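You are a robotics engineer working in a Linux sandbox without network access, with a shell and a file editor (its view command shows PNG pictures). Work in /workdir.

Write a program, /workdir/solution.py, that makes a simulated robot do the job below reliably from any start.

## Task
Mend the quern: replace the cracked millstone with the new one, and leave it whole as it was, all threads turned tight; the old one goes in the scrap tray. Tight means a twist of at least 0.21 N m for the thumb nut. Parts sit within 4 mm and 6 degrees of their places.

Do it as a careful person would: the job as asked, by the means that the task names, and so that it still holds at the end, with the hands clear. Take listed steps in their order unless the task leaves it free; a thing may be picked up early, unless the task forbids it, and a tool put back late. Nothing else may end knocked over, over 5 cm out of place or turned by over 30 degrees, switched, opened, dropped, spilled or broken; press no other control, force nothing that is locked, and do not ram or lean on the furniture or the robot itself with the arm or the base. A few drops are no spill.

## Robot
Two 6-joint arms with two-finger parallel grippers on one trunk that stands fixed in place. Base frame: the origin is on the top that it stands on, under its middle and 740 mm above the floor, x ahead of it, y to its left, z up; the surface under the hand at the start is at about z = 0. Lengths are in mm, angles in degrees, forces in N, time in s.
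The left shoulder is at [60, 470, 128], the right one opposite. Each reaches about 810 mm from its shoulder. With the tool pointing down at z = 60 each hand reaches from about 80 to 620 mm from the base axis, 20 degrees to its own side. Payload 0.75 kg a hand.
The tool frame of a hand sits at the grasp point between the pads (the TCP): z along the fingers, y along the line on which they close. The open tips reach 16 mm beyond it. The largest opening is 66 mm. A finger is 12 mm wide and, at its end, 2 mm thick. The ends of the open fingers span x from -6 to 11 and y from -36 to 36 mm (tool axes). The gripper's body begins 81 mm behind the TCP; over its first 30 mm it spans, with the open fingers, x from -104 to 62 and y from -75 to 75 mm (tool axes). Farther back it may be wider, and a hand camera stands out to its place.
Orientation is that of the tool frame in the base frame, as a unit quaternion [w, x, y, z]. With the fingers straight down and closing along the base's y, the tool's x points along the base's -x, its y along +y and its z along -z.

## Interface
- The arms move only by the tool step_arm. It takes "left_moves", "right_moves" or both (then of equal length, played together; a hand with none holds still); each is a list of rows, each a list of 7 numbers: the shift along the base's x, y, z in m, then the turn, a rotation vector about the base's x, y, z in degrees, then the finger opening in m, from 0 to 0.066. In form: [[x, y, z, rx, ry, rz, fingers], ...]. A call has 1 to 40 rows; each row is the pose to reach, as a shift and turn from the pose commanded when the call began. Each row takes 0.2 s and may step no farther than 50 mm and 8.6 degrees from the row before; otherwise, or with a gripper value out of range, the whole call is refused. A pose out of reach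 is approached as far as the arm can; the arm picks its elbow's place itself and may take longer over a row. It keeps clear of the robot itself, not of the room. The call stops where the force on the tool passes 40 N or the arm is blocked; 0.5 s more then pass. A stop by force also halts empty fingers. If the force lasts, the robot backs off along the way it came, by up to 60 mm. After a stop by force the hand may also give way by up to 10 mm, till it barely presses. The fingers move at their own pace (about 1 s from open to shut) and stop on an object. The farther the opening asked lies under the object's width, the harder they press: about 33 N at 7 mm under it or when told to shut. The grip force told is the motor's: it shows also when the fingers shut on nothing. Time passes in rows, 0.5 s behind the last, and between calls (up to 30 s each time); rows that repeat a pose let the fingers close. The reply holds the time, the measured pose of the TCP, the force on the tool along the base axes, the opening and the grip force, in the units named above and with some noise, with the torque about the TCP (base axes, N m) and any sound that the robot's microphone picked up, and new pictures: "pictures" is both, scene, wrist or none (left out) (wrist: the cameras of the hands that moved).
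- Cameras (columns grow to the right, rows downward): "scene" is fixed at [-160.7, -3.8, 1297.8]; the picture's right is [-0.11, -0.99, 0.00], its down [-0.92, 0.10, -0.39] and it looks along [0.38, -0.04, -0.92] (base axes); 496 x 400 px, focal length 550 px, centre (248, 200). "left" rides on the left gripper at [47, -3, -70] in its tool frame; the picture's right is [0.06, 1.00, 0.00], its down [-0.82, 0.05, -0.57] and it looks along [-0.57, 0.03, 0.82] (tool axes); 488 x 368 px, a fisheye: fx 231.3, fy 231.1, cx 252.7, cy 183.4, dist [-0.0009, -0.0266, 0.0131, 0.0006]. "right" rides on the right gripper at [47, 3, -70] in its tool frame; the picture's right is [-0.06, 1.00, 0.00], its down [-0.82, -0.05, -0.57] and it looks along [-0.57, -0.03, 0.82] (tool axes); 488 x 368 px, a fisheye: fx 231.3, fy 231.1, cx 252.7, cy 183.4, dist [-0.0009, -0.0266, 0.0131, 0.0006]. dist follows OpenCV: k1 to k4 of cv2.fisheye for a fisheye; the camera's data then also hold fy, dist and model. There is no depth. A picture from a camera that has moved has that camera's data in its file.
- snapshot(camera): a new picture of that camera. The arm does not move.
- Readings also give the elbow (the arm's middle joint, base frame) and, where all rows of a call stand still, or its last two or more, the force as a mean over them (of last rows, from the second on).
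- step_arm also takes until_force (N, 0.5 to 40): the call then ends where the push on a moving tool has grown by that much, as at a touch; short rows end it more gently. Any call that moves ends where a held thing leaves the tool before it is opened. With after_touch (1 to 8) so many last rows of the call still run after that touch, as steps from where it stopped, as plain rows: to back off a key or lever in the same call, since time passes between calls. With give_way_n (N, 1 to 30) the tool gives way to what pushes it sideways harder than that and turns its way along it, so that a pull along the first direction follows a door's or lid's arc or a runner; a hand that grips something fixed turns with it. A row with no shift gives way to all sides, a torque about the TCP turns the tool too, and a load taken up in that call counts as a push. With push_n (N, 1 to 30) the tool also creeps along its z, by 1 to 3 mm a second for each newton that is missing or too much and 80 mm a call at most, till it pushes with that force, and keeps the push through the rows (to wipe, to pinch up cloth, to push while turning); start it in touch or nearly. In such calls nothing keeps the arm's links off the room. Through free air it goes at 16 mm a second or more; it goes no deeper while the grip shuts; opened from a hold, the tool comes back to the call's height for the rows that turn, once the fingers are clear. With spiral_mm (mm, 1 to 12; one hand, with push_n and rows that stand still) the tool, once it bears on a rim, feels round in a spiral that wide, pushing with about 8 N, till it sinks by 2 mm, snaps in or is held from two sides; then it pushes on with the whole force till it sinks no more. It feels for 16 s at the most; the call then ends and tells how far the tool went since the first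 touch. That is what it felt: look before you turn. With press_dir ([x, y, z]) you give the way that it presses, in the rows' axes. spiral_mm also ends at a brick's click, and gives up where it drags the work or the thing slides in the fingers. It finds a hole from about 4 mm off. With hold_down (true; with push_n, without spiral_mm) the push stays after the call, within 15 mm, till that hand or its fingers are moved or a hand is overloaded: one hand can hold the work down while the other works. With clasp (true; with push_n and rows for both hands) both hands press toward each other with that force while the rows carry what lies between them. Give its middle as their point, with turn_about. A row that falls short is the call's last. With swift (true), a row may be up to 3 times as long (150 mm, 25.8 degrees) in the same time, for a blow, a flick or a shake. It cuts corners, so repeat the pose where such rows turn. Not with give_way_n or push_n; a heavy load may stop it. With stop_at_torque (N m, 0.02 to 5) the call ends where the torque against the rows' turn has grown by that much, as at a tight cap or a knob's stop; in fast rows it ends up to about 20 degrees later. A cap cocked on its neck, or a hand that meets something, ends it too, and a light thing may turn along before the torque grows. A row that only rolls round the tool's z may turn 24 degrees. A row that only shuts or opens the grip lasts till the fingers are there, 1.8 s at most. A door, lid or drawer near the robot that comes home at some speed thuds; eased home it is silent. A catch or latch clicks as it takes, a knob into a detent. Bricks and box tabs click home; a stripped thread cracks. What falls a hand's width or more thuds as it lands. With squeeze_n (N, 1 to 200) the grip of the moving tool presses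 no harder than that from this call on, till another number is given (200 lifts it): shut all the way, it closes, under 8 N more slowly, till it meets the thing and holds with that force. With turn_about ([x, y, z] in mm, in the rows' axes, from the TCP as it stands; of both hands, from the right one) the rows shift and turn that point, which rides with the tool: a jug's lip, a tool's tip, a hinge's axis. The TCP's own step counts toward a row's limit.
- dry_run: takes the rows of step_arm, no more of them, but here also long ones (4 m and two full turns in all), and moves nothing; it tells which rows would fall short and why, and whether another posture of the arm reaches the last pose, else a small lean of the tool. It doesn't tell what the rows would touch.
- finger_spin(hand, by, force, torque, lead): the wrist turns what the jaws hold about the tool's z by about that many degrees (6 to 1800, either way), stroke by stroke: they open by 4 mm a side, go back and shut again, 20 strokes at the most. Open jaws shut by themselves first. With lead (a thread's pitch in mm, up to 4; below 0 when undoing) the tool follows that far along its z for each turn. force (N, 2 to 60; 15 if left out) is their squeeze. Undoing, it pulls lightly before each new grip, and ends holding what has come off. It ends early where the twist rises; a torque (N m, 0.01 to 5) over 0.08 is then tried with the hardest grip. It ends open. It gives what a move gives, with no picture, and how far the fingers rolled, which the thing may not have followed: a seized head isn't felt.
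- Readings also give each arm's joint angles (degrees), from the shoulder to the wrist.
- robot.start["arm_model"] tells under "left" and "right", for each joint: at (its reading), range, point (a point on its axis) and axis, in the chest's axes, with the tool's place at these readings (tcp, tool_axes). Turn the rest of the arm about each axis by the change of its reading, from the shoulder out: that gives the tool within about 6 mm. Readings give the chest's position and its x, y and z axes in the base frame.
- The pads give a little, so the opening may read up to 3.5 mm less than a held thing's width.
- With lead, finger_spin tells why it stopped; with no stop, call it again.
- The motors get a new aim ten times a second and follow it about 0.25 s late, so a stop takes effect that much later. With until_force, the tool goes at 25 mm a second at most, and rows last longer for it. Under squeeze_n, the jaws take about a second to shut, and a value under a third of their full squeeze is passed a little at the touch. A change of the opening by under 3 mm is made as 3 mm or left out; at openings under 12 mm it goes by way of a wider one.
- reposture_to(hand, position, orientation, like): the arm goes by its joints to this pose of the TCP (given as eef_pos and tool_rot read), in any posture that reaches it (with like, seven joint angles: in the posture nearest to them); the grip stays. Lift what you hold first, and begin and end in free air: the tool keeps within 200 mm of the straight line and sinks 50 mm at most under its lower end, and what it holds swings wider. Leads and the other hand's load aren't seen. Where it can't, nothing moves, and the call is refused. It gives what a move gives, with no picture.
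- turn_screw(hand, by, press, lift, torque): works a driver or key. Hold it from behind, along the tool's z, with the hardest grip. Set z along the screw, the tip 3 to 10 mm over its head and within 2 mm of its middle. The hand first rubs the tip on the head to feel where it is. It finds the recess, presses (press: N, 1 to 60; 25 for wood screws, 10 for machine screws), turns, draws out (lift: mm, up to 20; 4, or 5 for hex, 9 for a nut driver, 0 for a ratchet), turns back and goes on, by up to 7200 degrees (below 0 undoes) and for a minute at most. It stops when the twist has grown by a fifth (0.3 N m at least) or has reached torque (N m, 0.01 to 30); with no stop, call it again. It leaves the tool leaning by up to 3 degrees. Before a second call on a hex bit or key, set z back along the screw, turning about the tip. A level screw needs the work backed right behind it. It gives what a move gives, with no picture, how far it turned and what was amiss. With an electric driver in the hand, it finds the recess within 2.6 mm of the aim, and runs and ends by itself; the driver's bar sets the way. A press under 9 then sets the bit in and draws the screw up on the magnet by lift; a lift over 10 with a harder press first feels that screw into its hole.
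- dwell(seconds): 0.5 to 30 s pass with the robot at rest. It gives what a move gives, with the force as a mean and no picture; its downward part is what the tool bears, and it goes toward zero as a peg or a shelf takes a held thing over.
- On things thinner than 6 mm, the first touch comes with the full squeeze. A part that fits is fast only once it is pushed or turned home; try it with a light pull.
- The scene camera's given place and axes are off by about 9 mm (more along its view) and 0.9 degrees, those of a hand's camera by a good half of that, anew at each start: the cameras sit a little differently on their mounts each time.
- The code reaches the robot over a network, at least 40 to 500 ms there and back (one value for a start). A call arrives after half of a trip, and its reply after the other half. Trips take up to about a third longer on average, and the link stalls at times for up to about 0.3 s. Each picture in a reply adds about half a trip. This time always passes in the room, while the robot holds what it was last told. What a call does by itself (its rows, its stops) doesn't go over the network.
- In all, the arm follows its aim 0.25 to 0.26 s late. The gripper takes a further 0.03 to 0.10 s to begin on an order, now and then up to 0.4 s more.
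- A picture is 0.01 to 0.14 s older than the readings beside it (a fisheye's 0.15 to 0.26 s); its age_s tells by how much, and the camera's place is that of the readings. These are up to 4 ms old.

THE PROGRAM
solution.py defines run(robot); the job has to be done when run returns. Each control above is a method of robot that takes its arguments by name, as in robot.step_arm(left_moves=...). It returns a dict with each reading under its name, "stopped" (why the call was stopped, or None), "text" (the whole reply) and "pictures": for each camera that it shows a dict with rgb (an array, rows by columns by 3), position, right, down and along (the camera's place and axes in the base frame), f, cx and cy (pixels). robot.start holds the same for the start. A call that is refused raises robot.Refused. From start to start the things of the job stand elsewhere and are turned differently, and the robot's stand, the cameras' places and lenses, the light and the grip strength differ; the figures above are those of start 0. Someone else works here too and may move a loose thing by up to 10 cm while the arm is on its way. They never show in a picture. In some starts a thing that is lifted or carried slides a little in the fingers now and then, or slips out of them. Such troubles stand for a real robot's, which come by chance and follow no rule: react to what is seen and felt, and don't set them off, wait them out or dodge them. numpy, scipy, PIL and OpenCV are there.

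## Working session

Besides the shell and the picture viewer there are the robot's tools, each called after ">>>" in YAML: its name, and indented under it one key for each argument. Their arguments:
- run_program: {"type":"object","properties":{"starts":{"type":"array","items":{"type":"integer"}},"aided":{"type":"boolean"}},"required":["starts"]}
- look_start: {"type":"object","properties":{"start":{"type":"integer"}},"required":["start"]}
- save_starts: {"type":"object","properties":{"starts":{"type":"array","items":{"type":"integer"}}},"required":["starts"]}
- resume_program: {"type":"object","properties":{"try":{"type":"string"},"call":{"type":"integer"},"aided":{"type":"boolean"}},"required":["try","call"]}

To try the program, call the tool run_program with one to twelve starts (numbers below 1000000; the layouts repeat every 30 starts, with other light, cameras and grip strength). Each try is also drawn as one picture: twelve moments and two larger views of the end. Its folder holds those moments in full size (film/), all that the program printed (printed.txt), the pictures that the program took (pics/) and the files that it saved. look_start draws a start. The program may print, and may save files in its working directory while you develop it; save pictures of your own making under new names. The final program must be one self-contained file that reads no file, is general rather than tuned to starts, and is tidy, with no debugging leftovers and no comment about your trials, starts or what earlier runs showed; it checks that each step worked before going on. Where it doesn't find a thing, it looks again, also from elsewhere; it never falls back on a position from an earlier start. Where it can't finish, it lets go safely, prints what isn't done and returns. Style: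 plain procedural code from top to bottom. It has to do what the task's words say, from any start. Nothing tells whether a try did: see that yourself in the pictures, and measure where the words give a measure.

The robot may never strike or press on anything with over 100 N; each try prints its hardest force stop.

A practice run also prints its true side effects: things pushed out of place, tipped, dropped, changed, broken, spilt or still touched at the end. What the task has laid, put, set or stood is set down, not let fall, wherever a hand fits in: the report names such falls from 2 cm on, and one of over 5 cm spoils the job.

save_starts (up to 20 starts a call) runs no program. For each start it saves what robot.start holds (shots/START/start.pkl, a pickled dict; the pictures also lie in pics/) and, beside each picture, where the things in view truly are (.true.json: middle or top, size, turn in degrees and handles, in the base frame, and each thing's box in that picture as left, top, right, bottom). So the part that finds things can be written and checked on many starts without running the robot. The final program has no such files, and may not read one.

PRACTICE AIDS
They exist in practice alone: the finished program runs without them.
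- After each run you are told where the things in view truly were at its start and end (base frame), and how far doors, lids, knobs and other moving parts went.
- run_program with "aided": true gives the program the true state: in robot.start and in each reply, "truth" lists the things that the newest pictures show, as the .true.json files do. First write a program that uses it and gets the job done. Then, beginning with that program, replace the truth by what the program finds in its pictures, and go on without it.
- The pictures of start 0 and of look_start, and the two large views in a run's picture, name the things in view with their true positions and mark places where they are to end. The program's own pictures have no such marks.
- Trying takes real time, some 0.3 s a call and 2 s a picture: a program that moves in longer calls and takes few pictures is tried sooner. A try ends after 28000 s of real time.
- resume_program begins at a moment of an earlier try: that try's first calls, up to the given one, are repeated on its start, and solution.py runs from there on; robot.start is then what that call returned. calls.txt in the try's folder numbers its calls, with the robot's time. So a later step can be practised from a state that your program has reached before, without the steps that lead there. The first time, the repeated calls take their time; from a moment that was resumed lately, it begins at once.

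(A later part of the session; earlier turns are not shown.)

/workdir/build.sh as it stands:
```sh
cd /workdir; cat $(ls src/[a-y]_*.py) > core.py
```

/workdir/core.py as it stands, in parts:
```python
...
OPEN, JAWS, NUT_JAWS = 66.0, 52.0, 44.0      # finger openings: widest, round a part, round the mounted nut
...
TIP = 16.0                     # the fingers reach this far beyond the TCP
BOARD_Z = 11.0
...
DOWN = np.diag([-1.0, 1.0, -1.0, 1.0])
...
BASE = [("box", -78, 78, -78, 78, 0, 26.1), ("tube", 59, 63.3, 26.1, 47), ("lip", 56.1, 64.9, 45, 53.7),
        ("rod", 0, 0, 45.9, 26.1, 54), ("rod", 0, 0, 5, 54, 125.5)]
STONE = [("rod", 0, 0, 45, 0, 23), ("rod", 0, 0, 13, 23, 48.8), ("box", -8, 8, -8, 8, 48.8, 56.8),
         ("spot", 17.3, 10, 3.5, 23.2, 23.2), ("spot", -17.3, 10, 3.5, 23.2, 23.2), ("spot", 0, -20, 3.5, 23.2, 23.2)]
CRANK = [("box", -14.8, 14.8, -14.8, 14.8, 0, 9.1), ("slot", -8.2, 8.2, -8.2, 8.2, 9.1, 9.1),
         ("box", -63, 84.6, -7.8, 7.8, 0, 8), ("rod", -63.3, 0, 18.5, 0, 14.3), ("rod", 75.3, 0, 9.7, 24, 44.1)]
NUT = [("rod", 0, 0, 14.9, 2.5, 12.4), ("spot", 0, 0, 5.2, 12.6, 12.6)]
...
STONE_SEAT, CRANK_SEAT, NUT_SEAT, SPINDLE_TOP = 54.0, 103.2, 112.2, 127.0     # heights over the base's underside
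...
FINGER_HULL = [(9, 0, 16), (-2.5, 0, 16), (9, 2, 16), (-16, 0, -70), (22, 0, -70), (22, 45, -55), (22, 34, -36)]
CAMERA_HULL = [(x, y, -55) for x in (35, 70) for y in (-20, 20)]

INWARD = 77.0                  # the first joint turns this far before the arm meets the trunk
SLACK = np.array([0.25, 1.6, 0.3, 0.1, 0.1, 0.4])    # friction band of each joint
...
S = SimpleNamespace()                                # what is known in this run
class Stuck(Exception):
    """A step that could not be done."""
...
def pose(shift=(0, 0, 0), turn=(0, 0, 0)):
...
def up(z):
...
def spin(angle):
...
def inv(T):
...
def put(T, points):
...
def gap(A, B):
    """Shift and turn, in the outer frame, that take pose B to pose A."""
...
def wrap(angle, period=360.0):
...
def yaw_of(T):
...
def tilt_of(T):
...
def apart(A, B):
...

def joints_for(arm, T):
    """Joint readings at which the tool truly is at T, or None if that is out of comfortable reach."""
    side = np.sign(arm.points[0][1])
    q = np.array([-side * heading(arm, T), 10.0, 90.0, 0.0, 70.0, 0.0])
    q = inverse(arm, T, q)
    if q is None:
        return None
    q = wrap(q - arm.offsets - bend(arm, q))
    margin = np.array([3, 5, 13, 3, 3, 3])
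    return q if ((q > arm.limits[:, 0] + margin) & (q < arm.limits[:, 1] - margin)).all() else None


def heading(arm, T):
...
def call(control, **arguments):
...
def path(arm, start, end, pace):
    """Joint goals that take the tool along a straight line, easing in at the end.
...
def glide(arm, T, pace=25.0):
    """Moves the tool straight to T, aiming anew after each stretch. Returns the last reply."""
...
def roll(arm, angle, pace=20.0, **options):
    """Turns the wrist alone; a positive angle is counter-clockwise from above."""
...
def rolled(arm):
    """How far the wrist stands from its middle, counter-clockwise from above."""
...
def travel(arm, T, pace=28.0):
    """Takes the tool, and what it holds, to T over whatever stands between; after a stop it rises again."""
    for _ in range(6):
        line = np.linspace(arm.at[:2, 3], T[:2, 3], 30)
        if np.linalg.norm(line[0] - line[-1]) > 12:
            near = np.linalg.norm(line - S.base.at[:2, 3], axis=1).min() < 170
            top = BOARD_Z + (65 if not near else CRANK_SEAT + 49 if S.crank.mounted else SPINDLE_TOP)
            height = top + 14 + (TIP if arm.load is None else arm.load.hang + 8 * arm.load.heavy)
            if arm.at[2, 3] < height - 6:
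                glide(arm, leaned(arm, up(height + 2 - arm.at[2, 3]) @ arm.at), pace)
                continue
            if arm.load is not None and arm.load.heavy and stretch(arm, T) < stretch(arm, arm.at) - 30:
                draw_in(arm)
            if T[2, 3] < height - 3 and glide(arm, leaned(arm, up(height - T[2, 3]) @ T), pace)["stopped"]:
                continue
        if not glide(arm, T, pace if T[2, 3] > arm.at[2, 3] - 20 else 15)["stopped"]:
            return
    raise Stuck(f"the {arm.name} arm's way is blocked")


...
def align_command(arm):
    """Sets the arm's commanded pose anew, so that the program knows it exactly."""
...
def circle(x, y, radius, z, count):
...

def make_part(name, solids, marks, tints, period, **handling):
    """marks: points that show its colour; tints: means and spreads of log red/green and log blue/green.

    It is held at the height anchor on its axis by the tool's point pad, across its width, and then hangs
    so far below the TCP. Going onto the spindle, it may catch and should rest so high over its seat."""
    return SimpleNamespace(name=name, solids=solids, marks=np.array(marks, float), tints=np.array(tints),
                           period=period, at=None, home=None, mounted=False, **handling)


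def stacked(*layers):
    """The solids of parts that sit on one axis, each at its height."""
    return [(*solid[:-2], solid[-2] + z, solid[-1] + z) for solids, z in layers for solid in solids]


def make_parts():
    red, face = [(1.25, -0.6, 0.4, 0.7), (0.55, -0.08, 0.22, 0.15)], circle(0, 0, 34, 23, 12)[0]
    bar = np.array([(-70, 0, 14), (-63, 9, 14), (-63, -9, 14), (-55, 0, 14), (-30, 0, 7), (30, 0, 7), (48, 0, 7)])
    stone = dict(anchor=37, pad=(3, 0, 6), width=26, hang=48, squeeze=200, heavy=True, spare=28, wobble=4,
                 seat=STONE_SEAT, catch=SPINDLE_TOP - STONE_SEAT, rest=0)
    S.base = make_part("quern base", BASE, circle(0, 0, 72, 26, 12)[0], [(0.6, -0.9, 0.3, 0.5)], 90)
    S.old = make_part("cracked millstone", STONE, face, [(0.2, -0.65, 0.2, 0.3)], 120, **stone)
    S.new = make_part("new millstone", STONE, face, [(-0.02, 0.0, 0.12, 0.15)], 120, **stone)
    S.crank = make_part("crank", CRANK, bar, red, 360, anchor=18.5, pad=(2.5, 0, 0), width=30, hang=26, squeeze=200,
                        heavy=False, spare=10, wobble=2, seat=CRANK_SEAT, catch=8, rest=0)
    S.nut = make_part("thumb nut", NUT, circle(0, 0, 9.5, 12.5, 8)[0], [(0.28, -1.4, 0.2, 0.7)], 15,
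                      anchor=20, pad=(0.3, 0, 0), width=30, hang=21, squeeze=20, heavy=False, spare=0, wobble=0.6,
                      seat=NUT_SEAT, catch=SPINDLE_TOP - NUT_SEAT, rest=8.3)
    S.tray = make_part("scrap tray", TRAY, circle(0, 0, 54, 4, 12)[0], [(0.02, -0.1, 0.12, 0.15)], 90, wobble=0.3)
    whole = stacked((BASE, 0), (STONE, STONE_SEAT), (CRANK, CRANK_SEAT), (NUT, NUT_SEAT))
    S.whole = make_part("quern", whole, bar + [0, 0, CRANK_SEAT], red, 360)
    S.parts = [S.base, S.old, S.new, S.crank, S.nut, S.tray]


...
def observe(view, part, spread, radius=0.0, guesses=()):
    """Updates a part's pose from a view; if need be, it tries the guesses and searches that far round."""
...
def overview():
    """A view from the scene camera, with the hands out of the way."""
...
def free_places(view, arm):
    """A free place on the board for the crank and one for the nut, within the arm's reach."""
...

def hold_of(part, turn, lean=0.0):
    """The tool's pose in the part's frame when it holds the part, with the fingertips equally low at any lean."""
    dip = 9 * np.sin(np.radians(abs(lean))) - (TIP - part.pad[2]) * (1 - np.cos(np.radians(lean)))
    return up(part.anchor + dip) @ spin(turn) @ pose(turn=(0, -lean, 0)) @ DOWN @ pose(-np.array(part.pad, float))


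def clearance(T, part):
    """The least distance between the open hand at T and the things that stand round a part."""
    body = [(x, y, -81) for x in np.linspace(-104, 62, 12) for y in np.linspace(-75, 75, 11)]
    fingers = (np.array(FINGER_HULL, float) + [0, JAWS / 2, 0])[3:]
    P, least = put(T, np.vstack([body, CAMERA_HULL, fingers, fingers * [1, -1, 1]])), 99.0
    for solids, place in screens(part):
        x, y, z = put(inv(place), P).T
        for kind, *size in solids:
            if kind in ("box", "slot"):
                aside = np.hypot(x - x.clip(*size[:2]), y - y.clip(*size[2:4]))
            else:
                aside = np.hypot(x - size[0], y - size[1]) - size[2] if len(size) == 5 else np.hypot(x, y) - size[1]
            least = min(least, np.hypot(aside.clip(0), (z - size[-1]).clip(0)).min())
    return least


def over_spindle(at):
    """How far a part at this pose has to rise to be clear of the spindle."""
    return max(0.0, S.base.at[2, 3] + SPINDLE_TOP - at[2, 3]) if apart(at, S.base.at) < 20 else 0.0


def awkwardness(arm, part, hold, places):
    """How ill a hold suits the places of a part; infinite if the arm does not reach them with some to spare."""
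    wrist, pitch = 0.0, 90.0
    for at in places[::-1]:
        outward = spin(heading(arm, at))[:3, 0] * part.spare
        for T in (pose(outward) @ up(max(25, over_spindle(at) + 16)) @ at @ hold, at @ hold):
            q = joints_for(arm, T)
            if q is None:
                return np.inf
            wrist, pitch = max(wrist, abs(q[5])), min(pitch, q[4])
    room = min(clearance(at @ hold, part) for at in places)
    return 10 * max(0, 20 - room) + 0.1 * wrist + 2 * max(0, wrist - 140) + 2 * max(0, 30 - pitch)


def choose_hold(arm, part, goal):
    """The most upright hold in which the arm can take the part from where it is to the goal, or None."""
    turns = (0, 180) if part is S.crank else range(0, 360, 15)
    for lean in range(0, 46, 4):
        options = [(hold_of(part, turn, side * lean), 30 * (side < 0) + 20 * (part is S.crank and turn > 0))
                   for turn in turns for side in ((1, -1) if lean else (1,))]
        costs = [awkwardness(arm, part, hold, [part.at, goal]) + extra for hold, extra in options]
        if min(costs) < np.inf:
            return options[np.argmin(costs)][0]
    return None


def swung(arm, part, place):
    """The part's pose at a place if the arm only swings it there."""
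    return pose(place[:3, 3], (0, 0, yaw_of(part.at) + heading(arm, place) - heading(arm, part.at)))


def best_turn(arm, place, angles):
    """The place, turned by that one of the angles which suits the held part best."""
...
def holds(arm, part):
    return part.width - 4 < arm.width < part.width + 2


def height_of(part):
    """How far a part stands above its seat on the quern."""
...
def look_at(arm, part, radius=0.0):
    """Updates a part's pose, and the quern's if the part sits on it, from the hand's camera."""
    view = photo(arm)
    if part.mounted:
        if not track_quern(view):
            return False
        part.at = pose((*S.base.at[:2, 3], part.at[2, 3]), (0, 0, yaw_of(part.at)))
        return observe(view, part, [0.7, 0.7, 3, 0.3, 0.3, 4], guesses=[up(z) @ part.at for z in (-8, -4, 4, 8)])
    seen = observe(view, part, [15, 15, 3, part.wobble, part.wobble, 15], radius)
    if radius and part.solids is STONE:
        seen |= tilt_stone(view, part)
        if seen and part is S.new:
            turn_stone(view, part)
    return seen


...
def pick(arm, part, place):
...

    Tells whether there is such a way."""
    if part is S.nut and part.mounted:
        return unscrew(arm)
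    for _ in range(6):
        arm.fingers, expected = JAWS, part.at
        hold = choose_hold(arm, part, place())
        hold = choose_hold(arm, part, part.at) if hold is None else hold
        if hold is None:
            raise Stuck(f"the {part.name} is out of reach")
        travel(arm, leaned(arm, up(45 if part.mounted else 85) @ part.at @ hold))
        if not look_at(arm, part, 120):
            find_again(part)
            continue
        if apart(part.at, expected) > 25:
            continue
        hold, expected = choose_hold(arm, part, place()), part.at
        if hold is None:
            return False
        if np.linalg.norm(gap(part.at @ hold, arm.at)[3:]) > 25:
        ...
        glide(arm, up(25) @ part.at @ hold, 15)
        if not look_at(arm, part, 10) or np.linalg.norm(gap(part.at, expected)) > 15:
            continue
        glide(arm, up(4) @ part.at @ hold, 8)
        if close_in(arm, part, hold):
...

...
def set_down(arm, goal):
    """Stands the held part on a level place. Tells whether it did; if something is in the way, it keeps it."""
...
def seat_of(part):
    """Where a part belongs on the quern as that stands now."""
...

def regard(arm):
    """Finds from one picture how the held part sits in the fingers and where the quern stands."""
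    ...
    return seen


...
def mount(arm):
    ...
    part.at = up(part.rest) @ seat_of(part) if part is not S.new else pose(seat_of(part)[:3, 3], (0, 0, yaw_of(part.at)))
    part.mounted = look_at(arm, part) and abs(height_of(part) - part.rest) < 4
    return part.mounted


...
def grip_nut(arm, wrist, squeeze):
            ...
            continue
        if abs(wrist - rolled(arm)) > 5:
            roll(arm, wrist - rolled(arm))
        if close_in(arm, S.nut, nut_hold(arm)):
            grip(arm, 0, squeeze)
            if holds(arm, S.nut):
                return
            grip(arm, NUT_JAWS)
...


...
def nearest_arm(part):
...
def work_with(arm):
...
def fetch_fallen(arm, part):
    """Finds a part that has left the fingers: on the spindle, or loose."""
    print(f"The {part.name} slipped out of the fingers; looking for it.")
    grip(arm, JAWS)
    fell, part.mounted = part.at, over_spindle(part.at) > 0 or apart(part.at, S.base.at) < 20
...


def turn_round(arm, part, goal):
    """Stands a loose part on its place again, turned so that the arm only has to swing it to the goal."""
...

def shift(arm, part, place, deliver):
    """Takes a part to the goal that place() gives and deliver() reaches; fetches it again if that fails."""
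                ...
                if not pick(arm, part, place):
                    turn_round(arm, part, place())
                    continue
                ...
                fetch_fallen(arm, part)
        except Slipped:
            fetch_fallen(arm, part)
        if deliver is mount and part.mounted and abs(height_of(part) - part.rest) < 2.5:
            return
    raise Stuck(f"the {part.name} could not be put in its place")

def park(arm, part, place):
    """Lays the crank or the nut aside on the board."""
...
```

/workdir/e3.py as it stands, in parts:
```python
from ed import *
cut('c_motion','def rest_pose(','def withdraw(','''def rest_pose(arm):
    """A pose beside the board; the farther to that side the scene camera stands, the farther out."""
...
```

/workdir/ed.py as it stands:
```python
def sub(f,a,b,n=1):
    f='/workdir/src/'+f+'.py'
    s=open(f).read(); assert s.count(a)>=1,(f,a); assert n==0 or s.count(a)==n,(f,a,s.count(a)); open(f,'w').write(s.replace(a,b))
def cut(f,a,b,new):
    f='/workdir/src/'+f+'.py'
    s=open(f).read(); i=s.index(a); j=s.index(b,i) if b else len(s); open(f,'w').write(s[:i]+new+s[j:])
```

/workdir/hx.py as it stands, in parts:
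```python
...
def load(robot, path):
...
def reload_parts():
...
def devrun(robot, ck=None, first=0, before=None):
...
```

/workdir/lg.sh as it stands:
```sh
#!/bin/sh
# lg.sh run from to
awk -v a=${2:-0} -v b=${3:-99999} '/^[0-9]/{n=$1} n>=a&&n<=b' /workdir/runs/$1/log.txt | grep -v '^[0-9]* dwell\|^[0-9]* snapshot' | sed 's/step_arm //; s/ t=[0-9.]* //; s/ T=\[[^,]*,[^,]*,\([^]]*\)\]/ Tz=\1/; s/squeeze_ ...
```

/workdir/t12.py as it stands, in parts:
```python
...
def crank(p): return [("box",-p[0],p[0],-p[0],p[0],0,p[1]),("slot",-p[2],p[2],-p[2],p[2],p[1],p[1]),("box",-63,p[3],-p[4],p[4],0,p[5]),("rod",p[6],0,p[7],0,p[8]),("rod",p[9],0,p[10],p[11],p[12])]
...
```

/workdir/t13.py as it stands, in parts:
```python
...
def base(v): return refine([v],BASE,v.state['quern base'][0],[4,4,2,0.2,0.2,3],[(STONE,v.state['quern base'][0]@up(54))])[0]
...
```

```bash
cd /workdir; cp -r src src_v2; grep -n "\.anchor\|\.pad\b\|\.width\|\.hang" src/*.py | grep -v "np.pad" ; python3 - <<'E'
from ed import *
sub('a_head','''CAMERA_HULL = [(x, y, -55) for x in (35, 70) for y in (-20, 20)]
''','''
# Points on the open hand that have to stay clear of things: on its fingers, and on its body and camera.
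FINGER_EDGES = np.vstack([(np.linspace(end, root, 14) + [0, JAWS / 2, 0]) * [1, side, 1] for side in (-1, 1)
                          for end, root in [((-6, 3, 16), (-14, 34, -36)), ((11, 3, 16), (22, 34, -36)),
                                            ((-6, 0, 16), (-16, 0, -70)), ((11, 0, 16), (22, 0, -70))]])
HAND_HULL = ([(x, y, -81) for x in np.linspace(-104, 62, 12) for y in np.linspace(-75, 75, 11)]
             + [(x, y, -55) for x in (35, 70) for y in (-20, 20)]
             + [(x, side * (y + JAWS / 2), z) for x, y, z in FINGER_HULL[3:] for side in (-1, 1)])
''')
sub('b_pose','''def joints_for(arm, T):
    """Joint readings at which the tool truly is at T, or None if that is out of comfortable reach."""''',
'''def joints_for(arm, T, spare=0.0):
    """Joint readings at which the tool truly is at T, or None if that is out of comfortable reach."""''')
sub('b_pose','margin = np.array([3, 5, 13, 3, 3, 3])','margin = np.maximum([3, 5, 13, 3, 3, 3], 3 + spare)')
sub('c_motion','''            near = np.linalg.norm(line - S.base.at[:2, 3], axis=1).min() < 170
''','''            near = np.linalg.norm(line - S.base.at[:2, 3], axis=1).min() < (250 if arm.load is S.crank else 170)
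''')
sub('c_motion','arm.load.hang + 8','arm.load.grasp.hang + 8')
cut('f_parts','def make_part(','def stacked','''def make_grasp(anchor, pad, width, hang, turns=range(0, 360, 15), lean=45):
    """A way to hold a part: at its point anchor, by the tool's point pad, across its width.

    The hand may stand at these turns and lean that much, and the part then hangs so far below the TCP."""
    return SimpleNamespace(anchor=anchor, pad=np.array(pad, float), width=width, hang=hang, turns=turns, lean=lean)


def make_part(name, solids, marks, tints, period, **handling):
    """marks: points that show its colour; tints: means and spreads of log red/green and log blue/green.

    It is carried in its grasp, and got out of an awkward place in the makeshift one.
    Going onto the spindle, it may catch and should rest so high over its seat."""
    return SimpleNamespace(name=name, solids=solids, marks=np.array(marks, float), tints=np.array(tints),
                           period=period, at=None, home=None, mounted=False, **handling)


''')
cut('f_parts','    stone = dict(anchor','    S.tray = ','''    hub, rim = ((0, 0, 37), (3, 0, 6), 26, 48), ((0, 0, 8), (0.3, 0, 12.3), 30, 21)
    stone = dict(grasp=make_grasp(*hub), makeshift=make_grasp(*hub), squeeze=200, heavy=True, spare=28, wobble=4,
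                 seat=STONE_SEAT, catch=SPINDLE_TOP - STONE_SEAT, rest=0)
    S.base = make_part("quern base", BASE, circle(0, 0, 72, 26, 12)[0], [(0.6, -0.9, 0.3, 0.5)], 90)
    S.old = make_part("cracked millstone", STONE, face, [(0.2, -0.65, 0.2, 0.3)], 120, **stone)
    S.new = make_part("new millstone", STONE, face, [(-0.02, 0.0, 0.12, 0.15)], 120, **stone)
    S.crank = make_part("crank", CRANK, bar, red, 360, grasp=make_grasp((0, 0, 18.5), (2.5, 0, 0), 30, 26, (0, 180)),
                        makeshift=make_grasp((75.3, 0, 36), (2.5, 0, 7), 19.4, 62), squeeze=200, heavy=False, spare=10,
                        wobble=2, seat=CRANK_SEAT, catch=8, rest=0)
    S.nut = make_part("thumb nut", NUT, circle(0, 0, 9.5, 12.5, 8)[0], [(0.28, -1.4, 0.2, 0.7)], 15,
                      grasp=make_grasp(*rim, lean=8), makeshift=make_grasp(*rim), squeeze=20, heavy=False, spare=0,
                      wobble=0.6, seat=NUT_SEAT, catch=SPINDLE_TOP - NUT_SEAT, rest=8.3)
''')
cut('g_hands','def hold_of(','def over_spindle','''def hold_of(part, turn, lean=0.0):
    """The tool's pose in the part's frame when it holds the part, with the fingertips equally low at any lean."""
    dip = 9 * np.sin(np.radians(abs(lean))) - (TIP - part.grasp.pad[2]) * (1 - np.cos(np.radians(lean)))
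    return up(dip) @ pose(part.grasp.anchor) @ spin(turn) @ pose(turn=(0, -lean, 0)) @ DOWN @ pose(-part.grasp.pad)


def clearance(P, part):
    """The least distance of points from the things that stand round a part."""
    least = 99.0
    for other in S.parts:
        x, y, z = put(inv(other.at), P).T
        for kind, *size in other.solids if other is not part else ():
            if kind in ("box", "slot"):
                aside = np.hypot(x - x.clip(*size[:2]), y - y.clip(*size[2:4]))
            else:
                aside = np.hypot(x - size[0], y - size[1]) - size[2] if len(size) == 5 else np.hypot(x, y) - size[1]
            least = min(least, np.hypot(aside.clip(0), (z - size[-1]).clip(0)).min())
    return least


''')
cut('g_hands','def awkwardness(','def swung','''def awkwardness(arm, part, hold, places):
    """How ill a hold suits the places of a part; infinite if the arm lacks the reach or the hand the room."""
    wrist, pitch, room, finger_room = 0.0, 90.0, 99.0, 99.0
    for at in places[::-1]:
        outward = spin(heading(arm, at))[:3, 0] * part.spare
        for T in (pose(outward) @ up(max(25, over_spindle(at) + 16)) @ at @ hold, at @ hold):
            q = joints_for(arm, T, 2)
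            if q is None:
                return np.inf
            wrist, pitch = max(wrist, abs(q[5])), min(pitch, q[4])
        hull = put(at @ hold, HAND_HULL)
        room = min(room, clearance(hull, part), hull[:, 2].min() - BOARD_Z)
        if apart(at, S.base.at) > 20:
            finger_room = min(finger_room, clearance(put(at @ hold, FINGER_EDGES), part))
    if min(room, finger_room) < 4:
        return np.inf
    return (10 * max(0, 20 - room) + 10 * max(0, 9 - finger_room) + 0.1 * wrist + 2 * max(0, wrist - 140)
            + 2 * max(0, 30 - pitch))


def choose_hold(arm, part, goal):
    """The most upright hold in which the arm can take the part from where it is to the goal, or None."""
    for lean in range(0, part.grasp.lean + 1, 4):
        options = [(hold_of(part, turn, side * lean), 30 * (side < 0) + 20 * (part is S.crank and turn > 0))
                   for turn in part.grasp.turns for side in ((1, -1) if lean else (1,))]
        costs = [awkwardness(arm, part, hold, [part.at, goal]) + extra for hold, extra in options]
        if min(costs) < np.inf:
            return options[np.argmin(costs)][0]
    return None


''')
sub('g_hands','return part.width - 4 < arm.width < part.width + 2','return -4 < arm.width - part.grasp.width < 2')
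sub('g_hands','''        return observe(view, part, [0.7, 0.7, 3, 0.3, 0.3, 4], guesses=[up(z) @ part.at for z in (-8, -4, 4, 8)])
''','''        lifted, turned = [up(z) @ part.at for z in (-8, -4, 4, 8)], [part.at @ spin(a) for a in range(8, part.period, 8)]
        return any(observe(view, part, [0.7, 0.7, 3, 0.3, 0.3, 4], guesses=guesses) for guesses in (lifted, turned))
''')
sub('g_hands','''        if hold is None:
            raise Stuck(f"the {part.name} is out of reach")
''','''        if hold is None:
            return False
''')
sub('g_hands','''        if not look_at(arm, part, 10) or np.linalg.norm(gap(part.at, expected)) > 15:
            continue
''','''        seen = look_at(arm, part, 10) and np.linalg.norm(gap(part.at, expected)) < 15
        if not seen or joints_for(arm, up(4) @ part.at @ hold) is None:
            continue
''')
sub('g_hands','''        if abs(wrist - rolled(arm)) > 5:
            roll(arm, wrist - rolled(arm))
''','''        if abs(wrist - rolled(arm)) > 5:
            over_crank = arm.at[2, 3] - TIP - S.base.at[2, 3] - NUT_SEAT
            if over_crank < 10:
                glide(arm, up(12 - over_crank) @ arm.at, 6)
            roll(arm, wrist - rolled(arm))
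''')
cut('h_job','def turn_round(','def shift(','''def rearrange(arm, part, goal):
    """Puts a loose part down anew, because the arm cannot take it to the goal as it lies.

    The crank or the nut goes to a free place; a stone is turned so that the arm only has to swing it."""
    if part.mounted or part.grasp is part.makeshift:
        raise Stuck(f"the {part.name} cannot be taken from where it lies")
    usual, part.grasp = part.grasp, part.makeshift
    if part.heavy:
        turned = part.at @ spin(yaw_of(goal) - yaw_of(swung(arm, part, goal)))
        shift(arm, part, lambda: turned, lambda arm: set_down(arm, turned))
    else:
        park(nearest_arm(part), part, free_places(overview(), arm)[part is S.nut])
    part.grasp = usual
    work_with(arm)


''')
sub('h_job','turn_round(arm, part, place())','rearrange(arm, part, place())')
E
sh build.sh; grep -n "CAMERA_HULL" core.py
```

```text
src/b_pose.py:153:    arm.width = reply[arm.name + "_grip_width"]
src/c_motion.py:117:    return arm.width
src/c_motion.py:155:            height = top + 14 + (TIP if arm.load is None else arm.load.hang + 8 * arm.load.heavy)
src/d_vision.py:42:        P = put(inv(arm.mount), (np.array(FINGER_HULL, float) + [0, arm.width / 2, 0]) * [1, side, 1])
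src/g_hands.py:5:    dip = 9 * np.sin(np.radians(abs(lean))) - (TIP - part.pad[2]) * (1 - np.cos(np.radians(lean)))
src/g_hands.py:6:    return up(part.anchor + dip) @ spin(turn) @ pose(turn=(0, -lean, 0)) @ DOWN @ pose(-np.array(part.pad, float))
src/g_hands.py:69:    return part.width - 4 < arm.width < part.width + 2
```

```bash
cd /workdir; export OMP_NUM_THREADS=1; python3 - <<'E'
from ed import *
sub('g_hands','''def regard(arm):''','''def seated(part):
    """Whether a part rests on the spindle at its height and turned as it belongs."""
    turn = wrap(yaw_of(part.at) - yaw_of(seat_of(part)))
    return part.mounted and abs(height_of(part) - part.rest) < 3.2 and abs(turn) < 4.5


def regard(arm):''')
sub('g_hands','''    part.mounted = look_at(arm, part) and abs(height_of(part) - part.rest) < 4
    return part.mounted
''','''    return look_at(arm, part) and seated(part)
''')
sub('h_job','''    """Finds a part that has left the fingers: on the spindle, or loose."""
    print(f"The {part.name} slipped out of the fingers; looking for it.")
''','''    """Finds a part that has left the fingers: on the spindle, or loose."""
''')
sub('h_job','''        except Slipped:
            fetch_fallen(arm, part)
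        if deliver is mount and part.mounted and abs(height_of(part) - part.rest) < 2.5:
''','''        except Slipped:
            print(f"The {part.name} slipped out of the fingers; looking for it.")
            fetch_fallen(arm, part)
        if deliver is mount and seated(part):
''')
E
sh build.sh
cat > t14.py <<'E'
from hx import *
import glob,io
class R: f=io.StringIO()
def desc(arm,part,goal):
    t=time.time(); h=choose_hold(arm,part,goal)
    if h is None: return 'NONE'
    lean=180-tilt_of(h); r=min(clearance(put(at@h,HAND_HULL),part) for at in (part.at,goal)); fl=min(put(at@h,HAND_HULL)[:,2].min()-11 for at in (part.at,goal))
    fr=min([clearance(put(at@h,FINGER_EDGES),part) for at in (part.at,goal) if apart(at,S.base.at)>20]+[99])
    return f'{lean:2.0f}/{r:2.0f}/{fl:3.0f}/{fr:2.0f}'
for d in sorted(glob.glob('runs/03[4-8]*')):
    out=d[5:].ljust(13)
    for k in range(1,6):
        try: n,dd=pickle.load(open(f'{d}/ck_{k}.pkl','rb'))
        except FileNotFoundError: out+=' '*14; continue
        S.__dict__.update(dd); S.robot=R; reload_parts()
        if k==1: a=nearest_arm(S.base); near=swung(a,S.crank,S.crank_place); out+=desc(a,S.crank,S.crank_place@spin(180*(abs(wrap(yaw_of(near)-yaw_of(S.crank_place)))>90)))
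        if k==2: a=nearest_arm(S.tray); out+=desc(a,S.old,swung(a,S.old,S.tray.at@up(4)))
        if k==3: a=nearest_arm(S.new); out+=desc(a,S.new,seat_of(S.new))
        if k==4: a=nearest_arm(S.base); out+=desc(a,S.crank,seat_of(S.crank))
        if k==5: a=nearest_arm(S.base); out+=desc(a,S.nut,swung(a,S.nut,seat_of(S.nut)))
        out+='  '
    print(out)
E
time python3 t14.py
```

```text
034_start30   0/44/ 54/11   4/41/ 85/ 9   8/46/ 77/63   0/30/ 52/10   0/23/ 56/22  
034_start31   0/54/ 54/35  20/51/ 76/ 9   4/44/ 78/64   0/54/ 54/35   0/20/ 57/38  
034_start38   0/26/ 54/30  24/51/ 72/ 9   4/44/ 78/61   0/43/ 55/32   0/29/ 55/35  
034_start47   0/32/ 54/22  12/40/ 88/ 9   8/46/ 77/53   0/32/ 54/23   0/21/ 57/65  
035_start32   0/31/ 54/27  20/51/ 76/ 9  NONE                              
035_start33   0/32/ 54/23  16/50/ 78/ 9   0/42/ 79/42   0/53/ 54/56   0/28/ 56/87  
035_start39   0/40/ 54/33  16/40/ 89/ 9   0/42/ 79/55   0/40/ 52/33   0/22/ 52/27  
035_start40   0/23/ 54/26  24/51/ 72/ 9   0/42/ 79/64   0/23/ 55/27   0/20/ 54/36  
035_start41   0/42/ 54/11   0/42/ 83/ 9   8/41/ 82/99   0/43/ 55/11   0/41/ 56/68  
035_start46   0/36/ 54/21  20/51/ 76/ 9   0/42/ 79/55   0/36/ 55/21   0/22/ 57/44  
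036_start32                                                                        
037_start4                                                                         
038_start32   0/24/ 54/18                                                          
038_start64   0/53/ 54/50  24/51/ 72/ 9   0/42/ 79/53                              
038_start65   0/34/ 54/26   4/44/ 82/ 9  NONE   0/44/ 55/28   0/30/ 52/20  
038_start69   0/42/ 54/37  16/40/ 89/ 9   0/42/ 79/60   0/44/ 53/39   0/25/ 56/33  
038_start71   0/36/ 54/29   0/42/ 83/ 9   8/41/ 82/99   0/37/ 54/29   0/36/ 56/19  
038_start73   0/30/ 54/25                                                          
038_start74   0/46/ 54/43  32/39/ 60/10  12/40/ 84/70   0/48/ 55/44                
038_start78   0/42/ 54/44  24/50/ 72/ 9   0/42/ 79/55   0/43/ 53/45   0/24/ 56/46  
real	0m38.768s
user	0m38.584s
sys	0m0.055s
```

```bash
cd /workdir; export OMP_NUM_THREADS=1; grep -n CHECK runs/038_start65/log.txt; n=$(grep "CHECKPOINT 3" runs/038_start65/log.txt | awk '{print $3}'); sh lg.sh 038_start65 $n $((n+60)) 170 | grep -v "stone t" | head -70
```

```text
86:    CHECKPOINT 0 76
247:    CHECKPOINT 1 185
304:    CHECKPOINT 2 225
373:    CHECKPOINT 3 273
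500:    CHECKPOINT 4 355
592:    CHECKPOINT 5 411
798:    CHECKPOINT 6 552
 scrap tray seen 0.89 [ 273.3 -263. 10. ] yaw 2.6 tilt 0.0 change [-0.5 0.6 -1. 0. 0. 0.1]
 truth quern base [355.0, -54.0, 75.0] yaw -75.0 tilt 0
 truth millstone [177.0, 177.0, 40.0] yaw 9.0 tilt 0
 truth cracked millstone [268.0, -263.0, 44.0] yaw -87.0 tilt 0
 truth quern crank [406.0, -228.0, 36.0] yaw 120.0 tilt 0
 truth thumb nut [231.0, -150.0, 18.0] yaw -126.0 tilt 0
 truth scrap tray [268.0, -263.0, 22.0] yaw -88.0 tilt 0
 CHECKPOINT 3 273
274 r rows=5 at=[ 272.7 -264.5 208.4] tilt=[ 3.3 -3.4] j7=-0.1 F=[-0.1, 0.8, -3.0] Tz= -0.01 w=51.9/0.0
275 r rows=12 at=[ 287.6 -440.3 255.2] tilt=[ 0.1 -1.1] j7=3.3 F=[-2.0, 0.4, -2.6] Tz= 0.01 w=51.9/0.1
276 l rows=22 at=[186.6 172.2 137.4] tilt=[0.4 0.5] j7=-4.9 F=[-1.1, 3.5, -0.2] Tz= 0.01 w=52.1/0.1
 new millstone seen 0.87 [183.4 173.6 12.3] yaw 9.1 tilt 0.6 change [-2.3 -0.3 1.3 0.2 -0.6 3.2]
279 l rows=9 at=[184.7 170.9 142.5] tilt=[-0.2 -0.8] j7=44.4 F=[0.5, -0.2, -1.5] Tz= 0.0 w=52.1/0.0
 new millstone seen 0.82 [183.4 173.6 12.3] yaw 8.7 tilt 0.4 change [ 0. 0.1 -0. -0.2 0.1 -0.5]
282 l rows=6 at=[186.1 171.2 79.8] tilt=[ 0.4 -0.5] j7=43.7 F=[0.1, -1.0, 2.1] Tz= 0.02 w=52.1/0.0
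 new millstone seen 0.89 [184.3 173.6 12.2] yaw 9.2 tilt 0.5 change [ 0.8 -0.1 -0. 0.1 0.1 0.5]
285 l rows=4 at=[187.2 172. 57.5] tilt=[ 0.3 -0.3] j7=44.1 F=[0.7, 0.5, 2.3] Tz= -0.07 w=52.1/0.1
286 l rows=2 at=[187.5 172.4 55. ] tilt=[ 0.2 -0.6] j7=44.5 F=[1.3, -1.7, 1.3] Tz= 0.06 w=52.1/0.0
 new millstone seen 0.86 [184.6 173.5 12. ] yaw 9.2 tilt 0.6 change [ 0.4 -0.1 -0.2 0.1 -0. -0. ]
289 l rows=2 at=[186.7 172.5 54.6] tilt=[ 0.1 -0.5] j7=44.5 F=[1.3, -1.6, 6.8] Tz= 0.0 w=26.7/32.8
290 l rows=3 at=[185.2 176.4 59.8] tilt=[ 0.6 -0.1] j7=44.4 F=[0.7, -1.1, -8.0] Tz= 0.01 w=26.7/32.8
291 l rows=5 at=[185.8 173.1 79.1] tilt=[ 0.4 -0.4] j7=44.7 F=[-0.9, -0.4, -7.7] Tz= -0.05 w=26.7/32.9
 new millstone seen 0.89 [183.5 174.3 37. ] yaw 9.5 tilt 0.6 change [-0.1 0.2 0. -0.1 -0. 0.2]
294 l rows=16 at=[181.2 171.1 84.8] tilt=[ 0.2 -0.4] j7=-45.8 F=[1.4, -0.7, -7.3] Tz= 0.01 w=26.7/33.1
 new millstone seen 0.91 [182.5 173.6 42.5] yaw -81.9 tilt 0.6 change [ 0.1 -0. -0.1 0. -0. -0. ]
297 l rows=5 at=[182.1 168.6 68.3] tilt=[-0.1 -0.5] j7=-46.2 F=[-0.4, -0.9, -2.4] Tz= 0.06 w=26.7/32.9
298 l rows=3 at=[182.6 171.2 61.5] tilt=[ 0.4 -0.3] j7=-46.1 F=[1.1, -0.2, -2.6] Tz= 0.02 w=26.7/33.1
299 l rows=2 at=[180.9 170.3 56.2] tilt=[ 0.4 -0.3] j7=-45.8 F=[-0.3, 0.4, -2.7] Tz= 0.01 w=26.7/33.2
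300 l rows=2 at=[181. 170.3 54.6] tilt=[ 0.3 -0.4] j7=-45.7 F=[-0.2, 2.5, 10.6] Tz= 0.04 w=26.7/33.1
301 l rows=2 at=[181. 170.3 54.6] tilt=[ 0.3 -0.4] j7=-45.7 F=[-0.8, 2.0, 6.8] Tz= -0.02 w=26.7/32.8
 new millstone seen 0.90 [182.5 173. 12.1] yaw -82.0 tilt 0.5 change [-0.1 -0. 0.1 -0.1 0.1 0. ]
304 l rows=2 at=[180.7 170.3 53.4] tilt=[ 0.5 -0.3] j7=-45.7 F=[-1.1, 1.1, 0.2] Tz= -0.05 w=51.7/0.1
305 l rows=5 at=[180.4 172.2 99.9] tilt=[ 0.2 -0.3] j7=-46.3 F=[0.2, 0.3, -2.6] Tz= -0.01 w=51.7/0.0
 new millstone seen 0.90 [182.3 173.3 12.1] yaw -82.5 tilt 0.4 change [-0.2 0.4 0. 0.1 0.1 -0.5]
308 l rows=13 at=[182.8 172.1 150.8] tilt=[-19.8 -15.1] j7=23.6 F=[1.6, -2.9, -0.2] Tz= 0.04 w=51.7/0.1
 new millstone seen 0.95 [182.5 174.2 12.2] yaw -82.2 tilt 0.4 change [ 0.2 0.9 0.1 -0.1 -0.1 0.3]
311 l rows=6 at=[182.7 172.3 85.5] tilt=[-19.1 -15.3] j7=29.3 F=[0.3, -0.3, 1.2] Tz= 0.04 w=51.7/0.1
 new millstone seen 0.89 [183.2 173.7 12.4] yaw -82.2 tilt 0.6 change [ 0.7 -0.5 0.2 -0.1 -0.1 -0. ]
314 l rows=4 at=[183.5 174. 62.9] tilt=[-18.8 -15.4] j7=32.7 F=[-0.5, -0.5, 1.8] Tz= 0.02 w=51.7/0.0
315 l rows=2 at=[182.7 173.9 59.4] tilt=[-18.8 -15.4] j7=34.0 F=[0.8, -1.2, 2.3] Tz= 0.05 w=51.7/0.2
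316 l rows=2 at=[183. 173.3 58.4] tilt=[-19.1 -15. ] j7=31.7 F=[0.2, -0.5, 2.0] Tz= 0.01 w=51.7/0.1
 new millstone seen 0.78 [183.6 173.5 12.4] yaw -81.9 tilt 0.4 change [ 0.4 -0.2 -0.1 0.1 0.2 0.3]
319 l rows=2 at=[183. 173.5 58. ] tilt=[-19. -15.1] j7=32.1 F=[-0.1, 1.6, 6.0] Tz= 0.0 w=26.7/33.3
320 l rows=3 at=[181.1 178.7 64.3] tilt=[-18.3 -14.6] j7=29.9 F=[0.0, -1.6, -8.5] Tz= 0.0 w=26.7/32.7
321 l rows=5 at=[183.4 173.7 83.4] tilt=[-19. -15.1] j7=28.4 F=[0.7, -1.2, -8.9] Tz= -0.03 w=26.7/32.9
 new millstone seen 0.78 [184.2 173.3 38.4] yaw -82.0 tilt 0.6 change [ 0.1 -0.1 -0.4 0.3 0.2 -0. ]
324 l rows=8 at=[183.1 174.6 207.6] tilt=[-18.9 -15.6] j7=21.4 F=[-1.0, -0.7, -7.7] Tz= -0.05 w=26.7/33.3
325 l rows=18 at=[271.8 64.6 205.1] tilt=[-17.4 -16.1] j7=17.1 F=[-1.4, 4.4, -6.8] Tz= 0.01 w=26.7/32.9
326 l rows=18 at=[328.4 -4.6 201. ] tilt=[-17. -16.6] j7=15.1 F=[-2.9, 5.8, -8.3] Tz= 0.01 w=26.7/33.2
327 l rows=24 at=[359.2 -44.5 199.7] tilt=[-16.7 -16.6] j7=14.7 F=[-3.3, 7.9, -8.4] Tz= -0.04 w=26.7/33.2
328 l rows=3 at=[361.8 -45.1 192. ] tilt=[-16.6 -17.2] j7=15.3 F=[3.9, -7.8, -3.1] Tz= 0.03 w=26.7/33.2
 new millstone seen 0.71 [361.8 -44.7 146. ] yaw -74.1 tilt 1.3 change [-0.3 0.1 -0.2 0.3 0.6 0.1]
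 quern seen 0.96 [358. -46. 11.] yaw -74.5 tilt 0.0
331 l rows=4 at=[357.6 -46.2 193.6] tilt=[-17.3 -17.7] j7=15.8 F=[4.6, -9.4, -2.7] Tz= 0.03 w=26.7/33.0
332 l rows=2 at=[357.3 -45.3 190.9] tilt=[-17.9 -17.9] j7=16.1 F=[3.9, -9.0, -2.7] Tz= 0.04 w=26.7/33.3
```

```bash
cd /workdir; cat >> hx.py <<'E'

def resync():
    """after resuming in the middle of a step: take the arms as they stand"""
    call('dwell', seconds=0.5)
    for a in S.arms.values():
        a.command, a.slack, a.load = a.q - [0, 0.4, 0.2, 0, 0, 0], SLACK / 2, None
        a.fingers = min(66, a.width)
        align_command(a)
def choose(robot, table):
    t = robot.dwell(seconds=0.5)['time']
    def when(run, n): return float([l.split()[1] for l in open(f'/workdir/runs/{run}/calls.txt') if l.split()[0] == str(n)][0])
    run, n, k, before = min(table, key=lambda e: abs(when(e[0], e[1]) + 1 - t))
    print('resuming', run, n, k)
    devrun(robot, f'{run}/ck_{k}.pkl', k, before)
E
grep "^176 " runs/038_start73/calls.txt; grep "^380 " runs/038_start74/calls.txt; grep "^274 " runs/038_start64/calls.txt; grep "^181 " runs/038_start32/calls.txt
cat > solution.py <<'E'
import sys; sys.path.insert(0, '/workdir')
from hx import *
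def b74():
    resync(); S.crank.at = pose((345, 210, 11))
def run(robot): choose(robot, [('038_start73', 176, 1, None), ('038_start74', 380, 4, b74), ('038_start64', 274, 3, None)])
E
```

```text
176 301.6 s snapshot
380 618.9 s step_arm
274 439.1 s snapshot
181 364.1 s snapshot
```

>>> resume_program:
  try: "038_start74"
  call: 380
  aided: true

```text
start 74: the program crashed; ended at 660 s after 29 calls; force stops 0; side effects: mm crank is still touched; picture: runs/039_start74/film.png
truly, at the start (base frame, mm): quern base middle [335.0, 81.0, 75.0], turned -75.0 degrees; millstone middle [117.0, 173.0, 36.0], turned 174.0 degrees; quern crank middle [333.0, 88.0, 140.0], turned -75.0 degrees; thumb nut middle [333.0, 90.0, 130.0], turned -75.0 degrees; cracked millstone middle [333.0, 90.0, 94.0], turned -75.0 degrees; scrap top [272.0, -154.0, 15.0], turned -82.0 degrees; scrap tray middle [272.0, -154.0, 22.0], turned -82.0 degrees; quern board middle [314.0, 47.0, 6.0], turned -82.0 degrees; quern leaflet middle [654.0, 0.0, 133.0], turned -90.0 degrees
truly, at the end (base frame, mm): quern base middle [334.0, 82.0, 75.0], turned -76.0 degrees; millstone middle [331.0, 91.0, 94.0], turned -75.0 degrees; quern crank middle [193.0, 186.0, 55.0], turned -85.0 degrees; thumb nut middle [385.0, 279.0, 18.0], turned -145.0 degrees; cracked millstone middle [270.0, -153.0, 44.0], turned -67.0 degrees; scrap top [272.0, -154.0, 15.0], turned -82.0 degrees; quern board middle [314.0, 47.0, 6.0], turned -82.0 degrees; scrap tray middle [272.0, -154.0, 22.0], turned -82.0 degrees
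resuming 038_start74 380 4
calls 377 real 60 cpu 4
Traceback (most recent call last):
  File "solution.py", line 5, in run
    def run(robot): choose(robot, [('038_start73', 176, 1, None), ('038_start74', 380, 4, b74), ('038_start64', 274, 3, None)])
                    ~~~~~~^^^^^^^^^^^^^^^^^^^^^^^^^^^^^^^^^^^^^^^^^^^^^^^^^^^^^^^^^^^^^^^^^^^^^^^^^^^^^^^^^^^^^^^^^^^^^^^^^^^^^
  File "/workdir/hx.py", line 106, in choose
    devrun(robot, f'{run}/ck_{k}.pkl', k, before)
    ~~~~~~^^^^^^^^^^^^^^^^^^^^^^^^^^^^^^^^^^^^^^^
  File "/workdir/hx.py", line 88, in devrun
    action(); tr(*ALL); save(str(k + 1))
    ~~~~~~^^
  File "/workdir/core.py", line 1521, in fit_crank
    shift(nearest_arm(S.base), S.crank, lambda: seat_of(S.crank), mount)
    ~~~~~^^^^^^^^^^^^^^^^^^^^^^^^^^^^^^^^^^^^^^^^^^^^^^^^^^^^^^^^^^^^^^^
  File "/workdir/core.py", line 1447, in shift
    rearrange(arm, part, place())
    ~~~~~~~~~^^^^^^^^^^^^^^^^^^^^
  File "/workdir/core.py", line 1435, in rearrange
    park(nearest_arm(part), part, free_places(overview(), arm)[part is S.nut])
    ~~~~^^^^^^^^^^^^^^^^^^^^^^^^^^^^^^^^^^^^^^^^^^^^^^^^^^^^^^^^^^^^^^^^^^^^^^
  File "/workdir/core.py", line 1477, in park
    shift(arm, part, goal, deliver)
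    ~~~~~^^^^^^^^^^^^^^^^^^^^^^^^^^
  File "/workdir/core.py", line 1452, in shift
    if deliver(arm):
       ~~~~~~~^^^^^
  File "/workdir/core.py", line 1468, in deliver
    if set_down(arm, best_turn(arm, place, range(0, 360, 180 if part is S.crank else 15))):
       ~~~~~~~~^^^^^^^^^^^^^^^^^^^^^^^^^^^^^^^^^^^^^^^^^^^^^^^^^^^^^^^^^^^^^^^^^^^^^^^^^^^
  File "/workdir/core.py", line 1189, in set_down
    lower(arm, goal, 15)
    ~~~~~^^^^^^^^^^^^^^^
  File "/workdir/core.py", line 1164, in lower
    glide(arm, up(above - stride) @ T, max(4, stride / 3))
    ~~~~~^^^^^^^^^^^^^^^^^^^^^^^^^^^^^^^^^^^^^^^^^^^^^^^^^
  File "/workdir/core.py", line 287, in glide
    raise Stuck(f"the {arm.name} arm does not reach {np.round(T[:3, 3])}")
core.Stuck: the left arm does not reach [196. 113.  68.]
```

```bash
cd /workdir; sh lg.sh 039_start74 0 400 200
```

```text
351 reposture_tohand=left l rows=0 at=[346.9 210.7 117.5] tilt=[0.2 1.4] j7=43.5 F=[0.1, 0.2, 0.4] Tz= 0.02 w=51.6/0.0
352 reposture_tohand=right r rows=0 at=[ 291.4 -440.5 253.2] tilt=[-0.6 -0.6] j7=-1.7 F=[1.1, 0.0, 0.9] Tz= 0.01 w=51.8/0.0
353 l rows=5 at=[346.7 210.7 199.5] tilt=[0.6 1.9] j7=43.6 F=[0.2, -0.4, -2.0] Tz= -0.01 w=51.6/0.1
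354 l rows=10 at=[288.9 440.4 256.3] tilt=[-0.1 -1. ] j7=2.0 F=[3.1, -0.4, 1.7] Tz= 0.01 w=51.6/0.0
357 l rows=12 at=[421.4 211.9 163. ] tilt=[0.6 0.7] j7=37.2 F=[-2.6, 2.3, -1.3] Tz= 0.0 w=51.6/0.0
358 l rows=3 at=[423.8 209.4 138.8] tilt=[ 0.2 -0. ] j7=37.4 F=[0.8, -0.8, 2.9] Tz= -0.01 w=51.6/0.0
 crank seen 0.80 [346.3 210.1 12.8] yaw -0.1 tilt 0.8 change [ 1.3 0.1 1.8 -0.7 0.2 -0.1]
361 l rows=5 at=[423.9 210. 78.9] tilt=[-0.6 0.4] j7=36.5 F=[0.4, -0.5, 1.0] Tz= 0.01 w=51.6/0.1
 crank seen 0.76 [346.1 210.7 11.7] yaw -0.3 tilt 1.1 change [-0.2 0.6 -1.1 -0.1 0.6 -0.2]
364 l rows=4 at=[423.9 210.9 56. ] tilt=[-0.7 0.9] j7=36.0 F=[0.6, 0.2, 1.9] Tz= -0.01 w=51.6/0.0
365 l rows=2 at=[424.4 210.8 53.1] tilt=[-0.7 0.9] j7=35.9 F=[0.9, -0.3, 1.5] Tz= 0.01 w=51.6/0.0
 crank seen 0.71 [346.4 210.6 11.7] yaw -0.3 tilt 1.4 change [ 0.3 -0.1 0. -0.1 0.3 -0. ]
368 l rows=2 at=[424.2 211.1 52.5] tilt=[-0.7 1.1] j7=35.7 F=[-1.2, 1.1, 3.6] Tz= -0.05 w=19.2/32.9
369 l rows=3 at=[422.2 212.6 57.2] tilt=[-0.4 1.6] j7=36.2 F=[-0.1, -0.8, -4.2] Tz= 0.01 w=19.4/33.1
370 l rows=5 at=[424.3 211.2 77.1] tilt=[-0.7 1.3] j7=35.6 F=[0.4, -0.6, -4.4] Tz= 0.0 w=19.4/32.8
 crank seen 0.81 [353.1 210.3 24.5] yaw 0.2 tilt 6.6 change [ 6.7 -0.8 -12.4 -0.2 -7.7 0.8]
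373 l rows=6 at=[424.8 211.6 217.7] tilt=[-0.8 1.1] j7=36.4 F=[-1.9, 2.3, -3.3] Tz= 0.04 w=19.2/32.9
374 l rows=19 at=[194.5 114.8 215.4] tilt=[ 7.4 -0.1] j7=-18.3 F=[-0.4, 3.2, -3.4] Tz= 0.03 w=19.2/32.7
375 l rows=10 at=[197.9 113. 88.8] tilt=[ 7.3 -0.7] j7=-17.4 F=[-0.7, -1.7, 1.3] Tz= 0.04 w=19.2/32.9
 crank seen 0.90 [190.4 179.8 30.7] yaw -84.5 tilt 14.3 change [ -8.1 -9.8 -12.6 -13.8 1.7 5.3]
 calls 377 real 60 cpu 4
```

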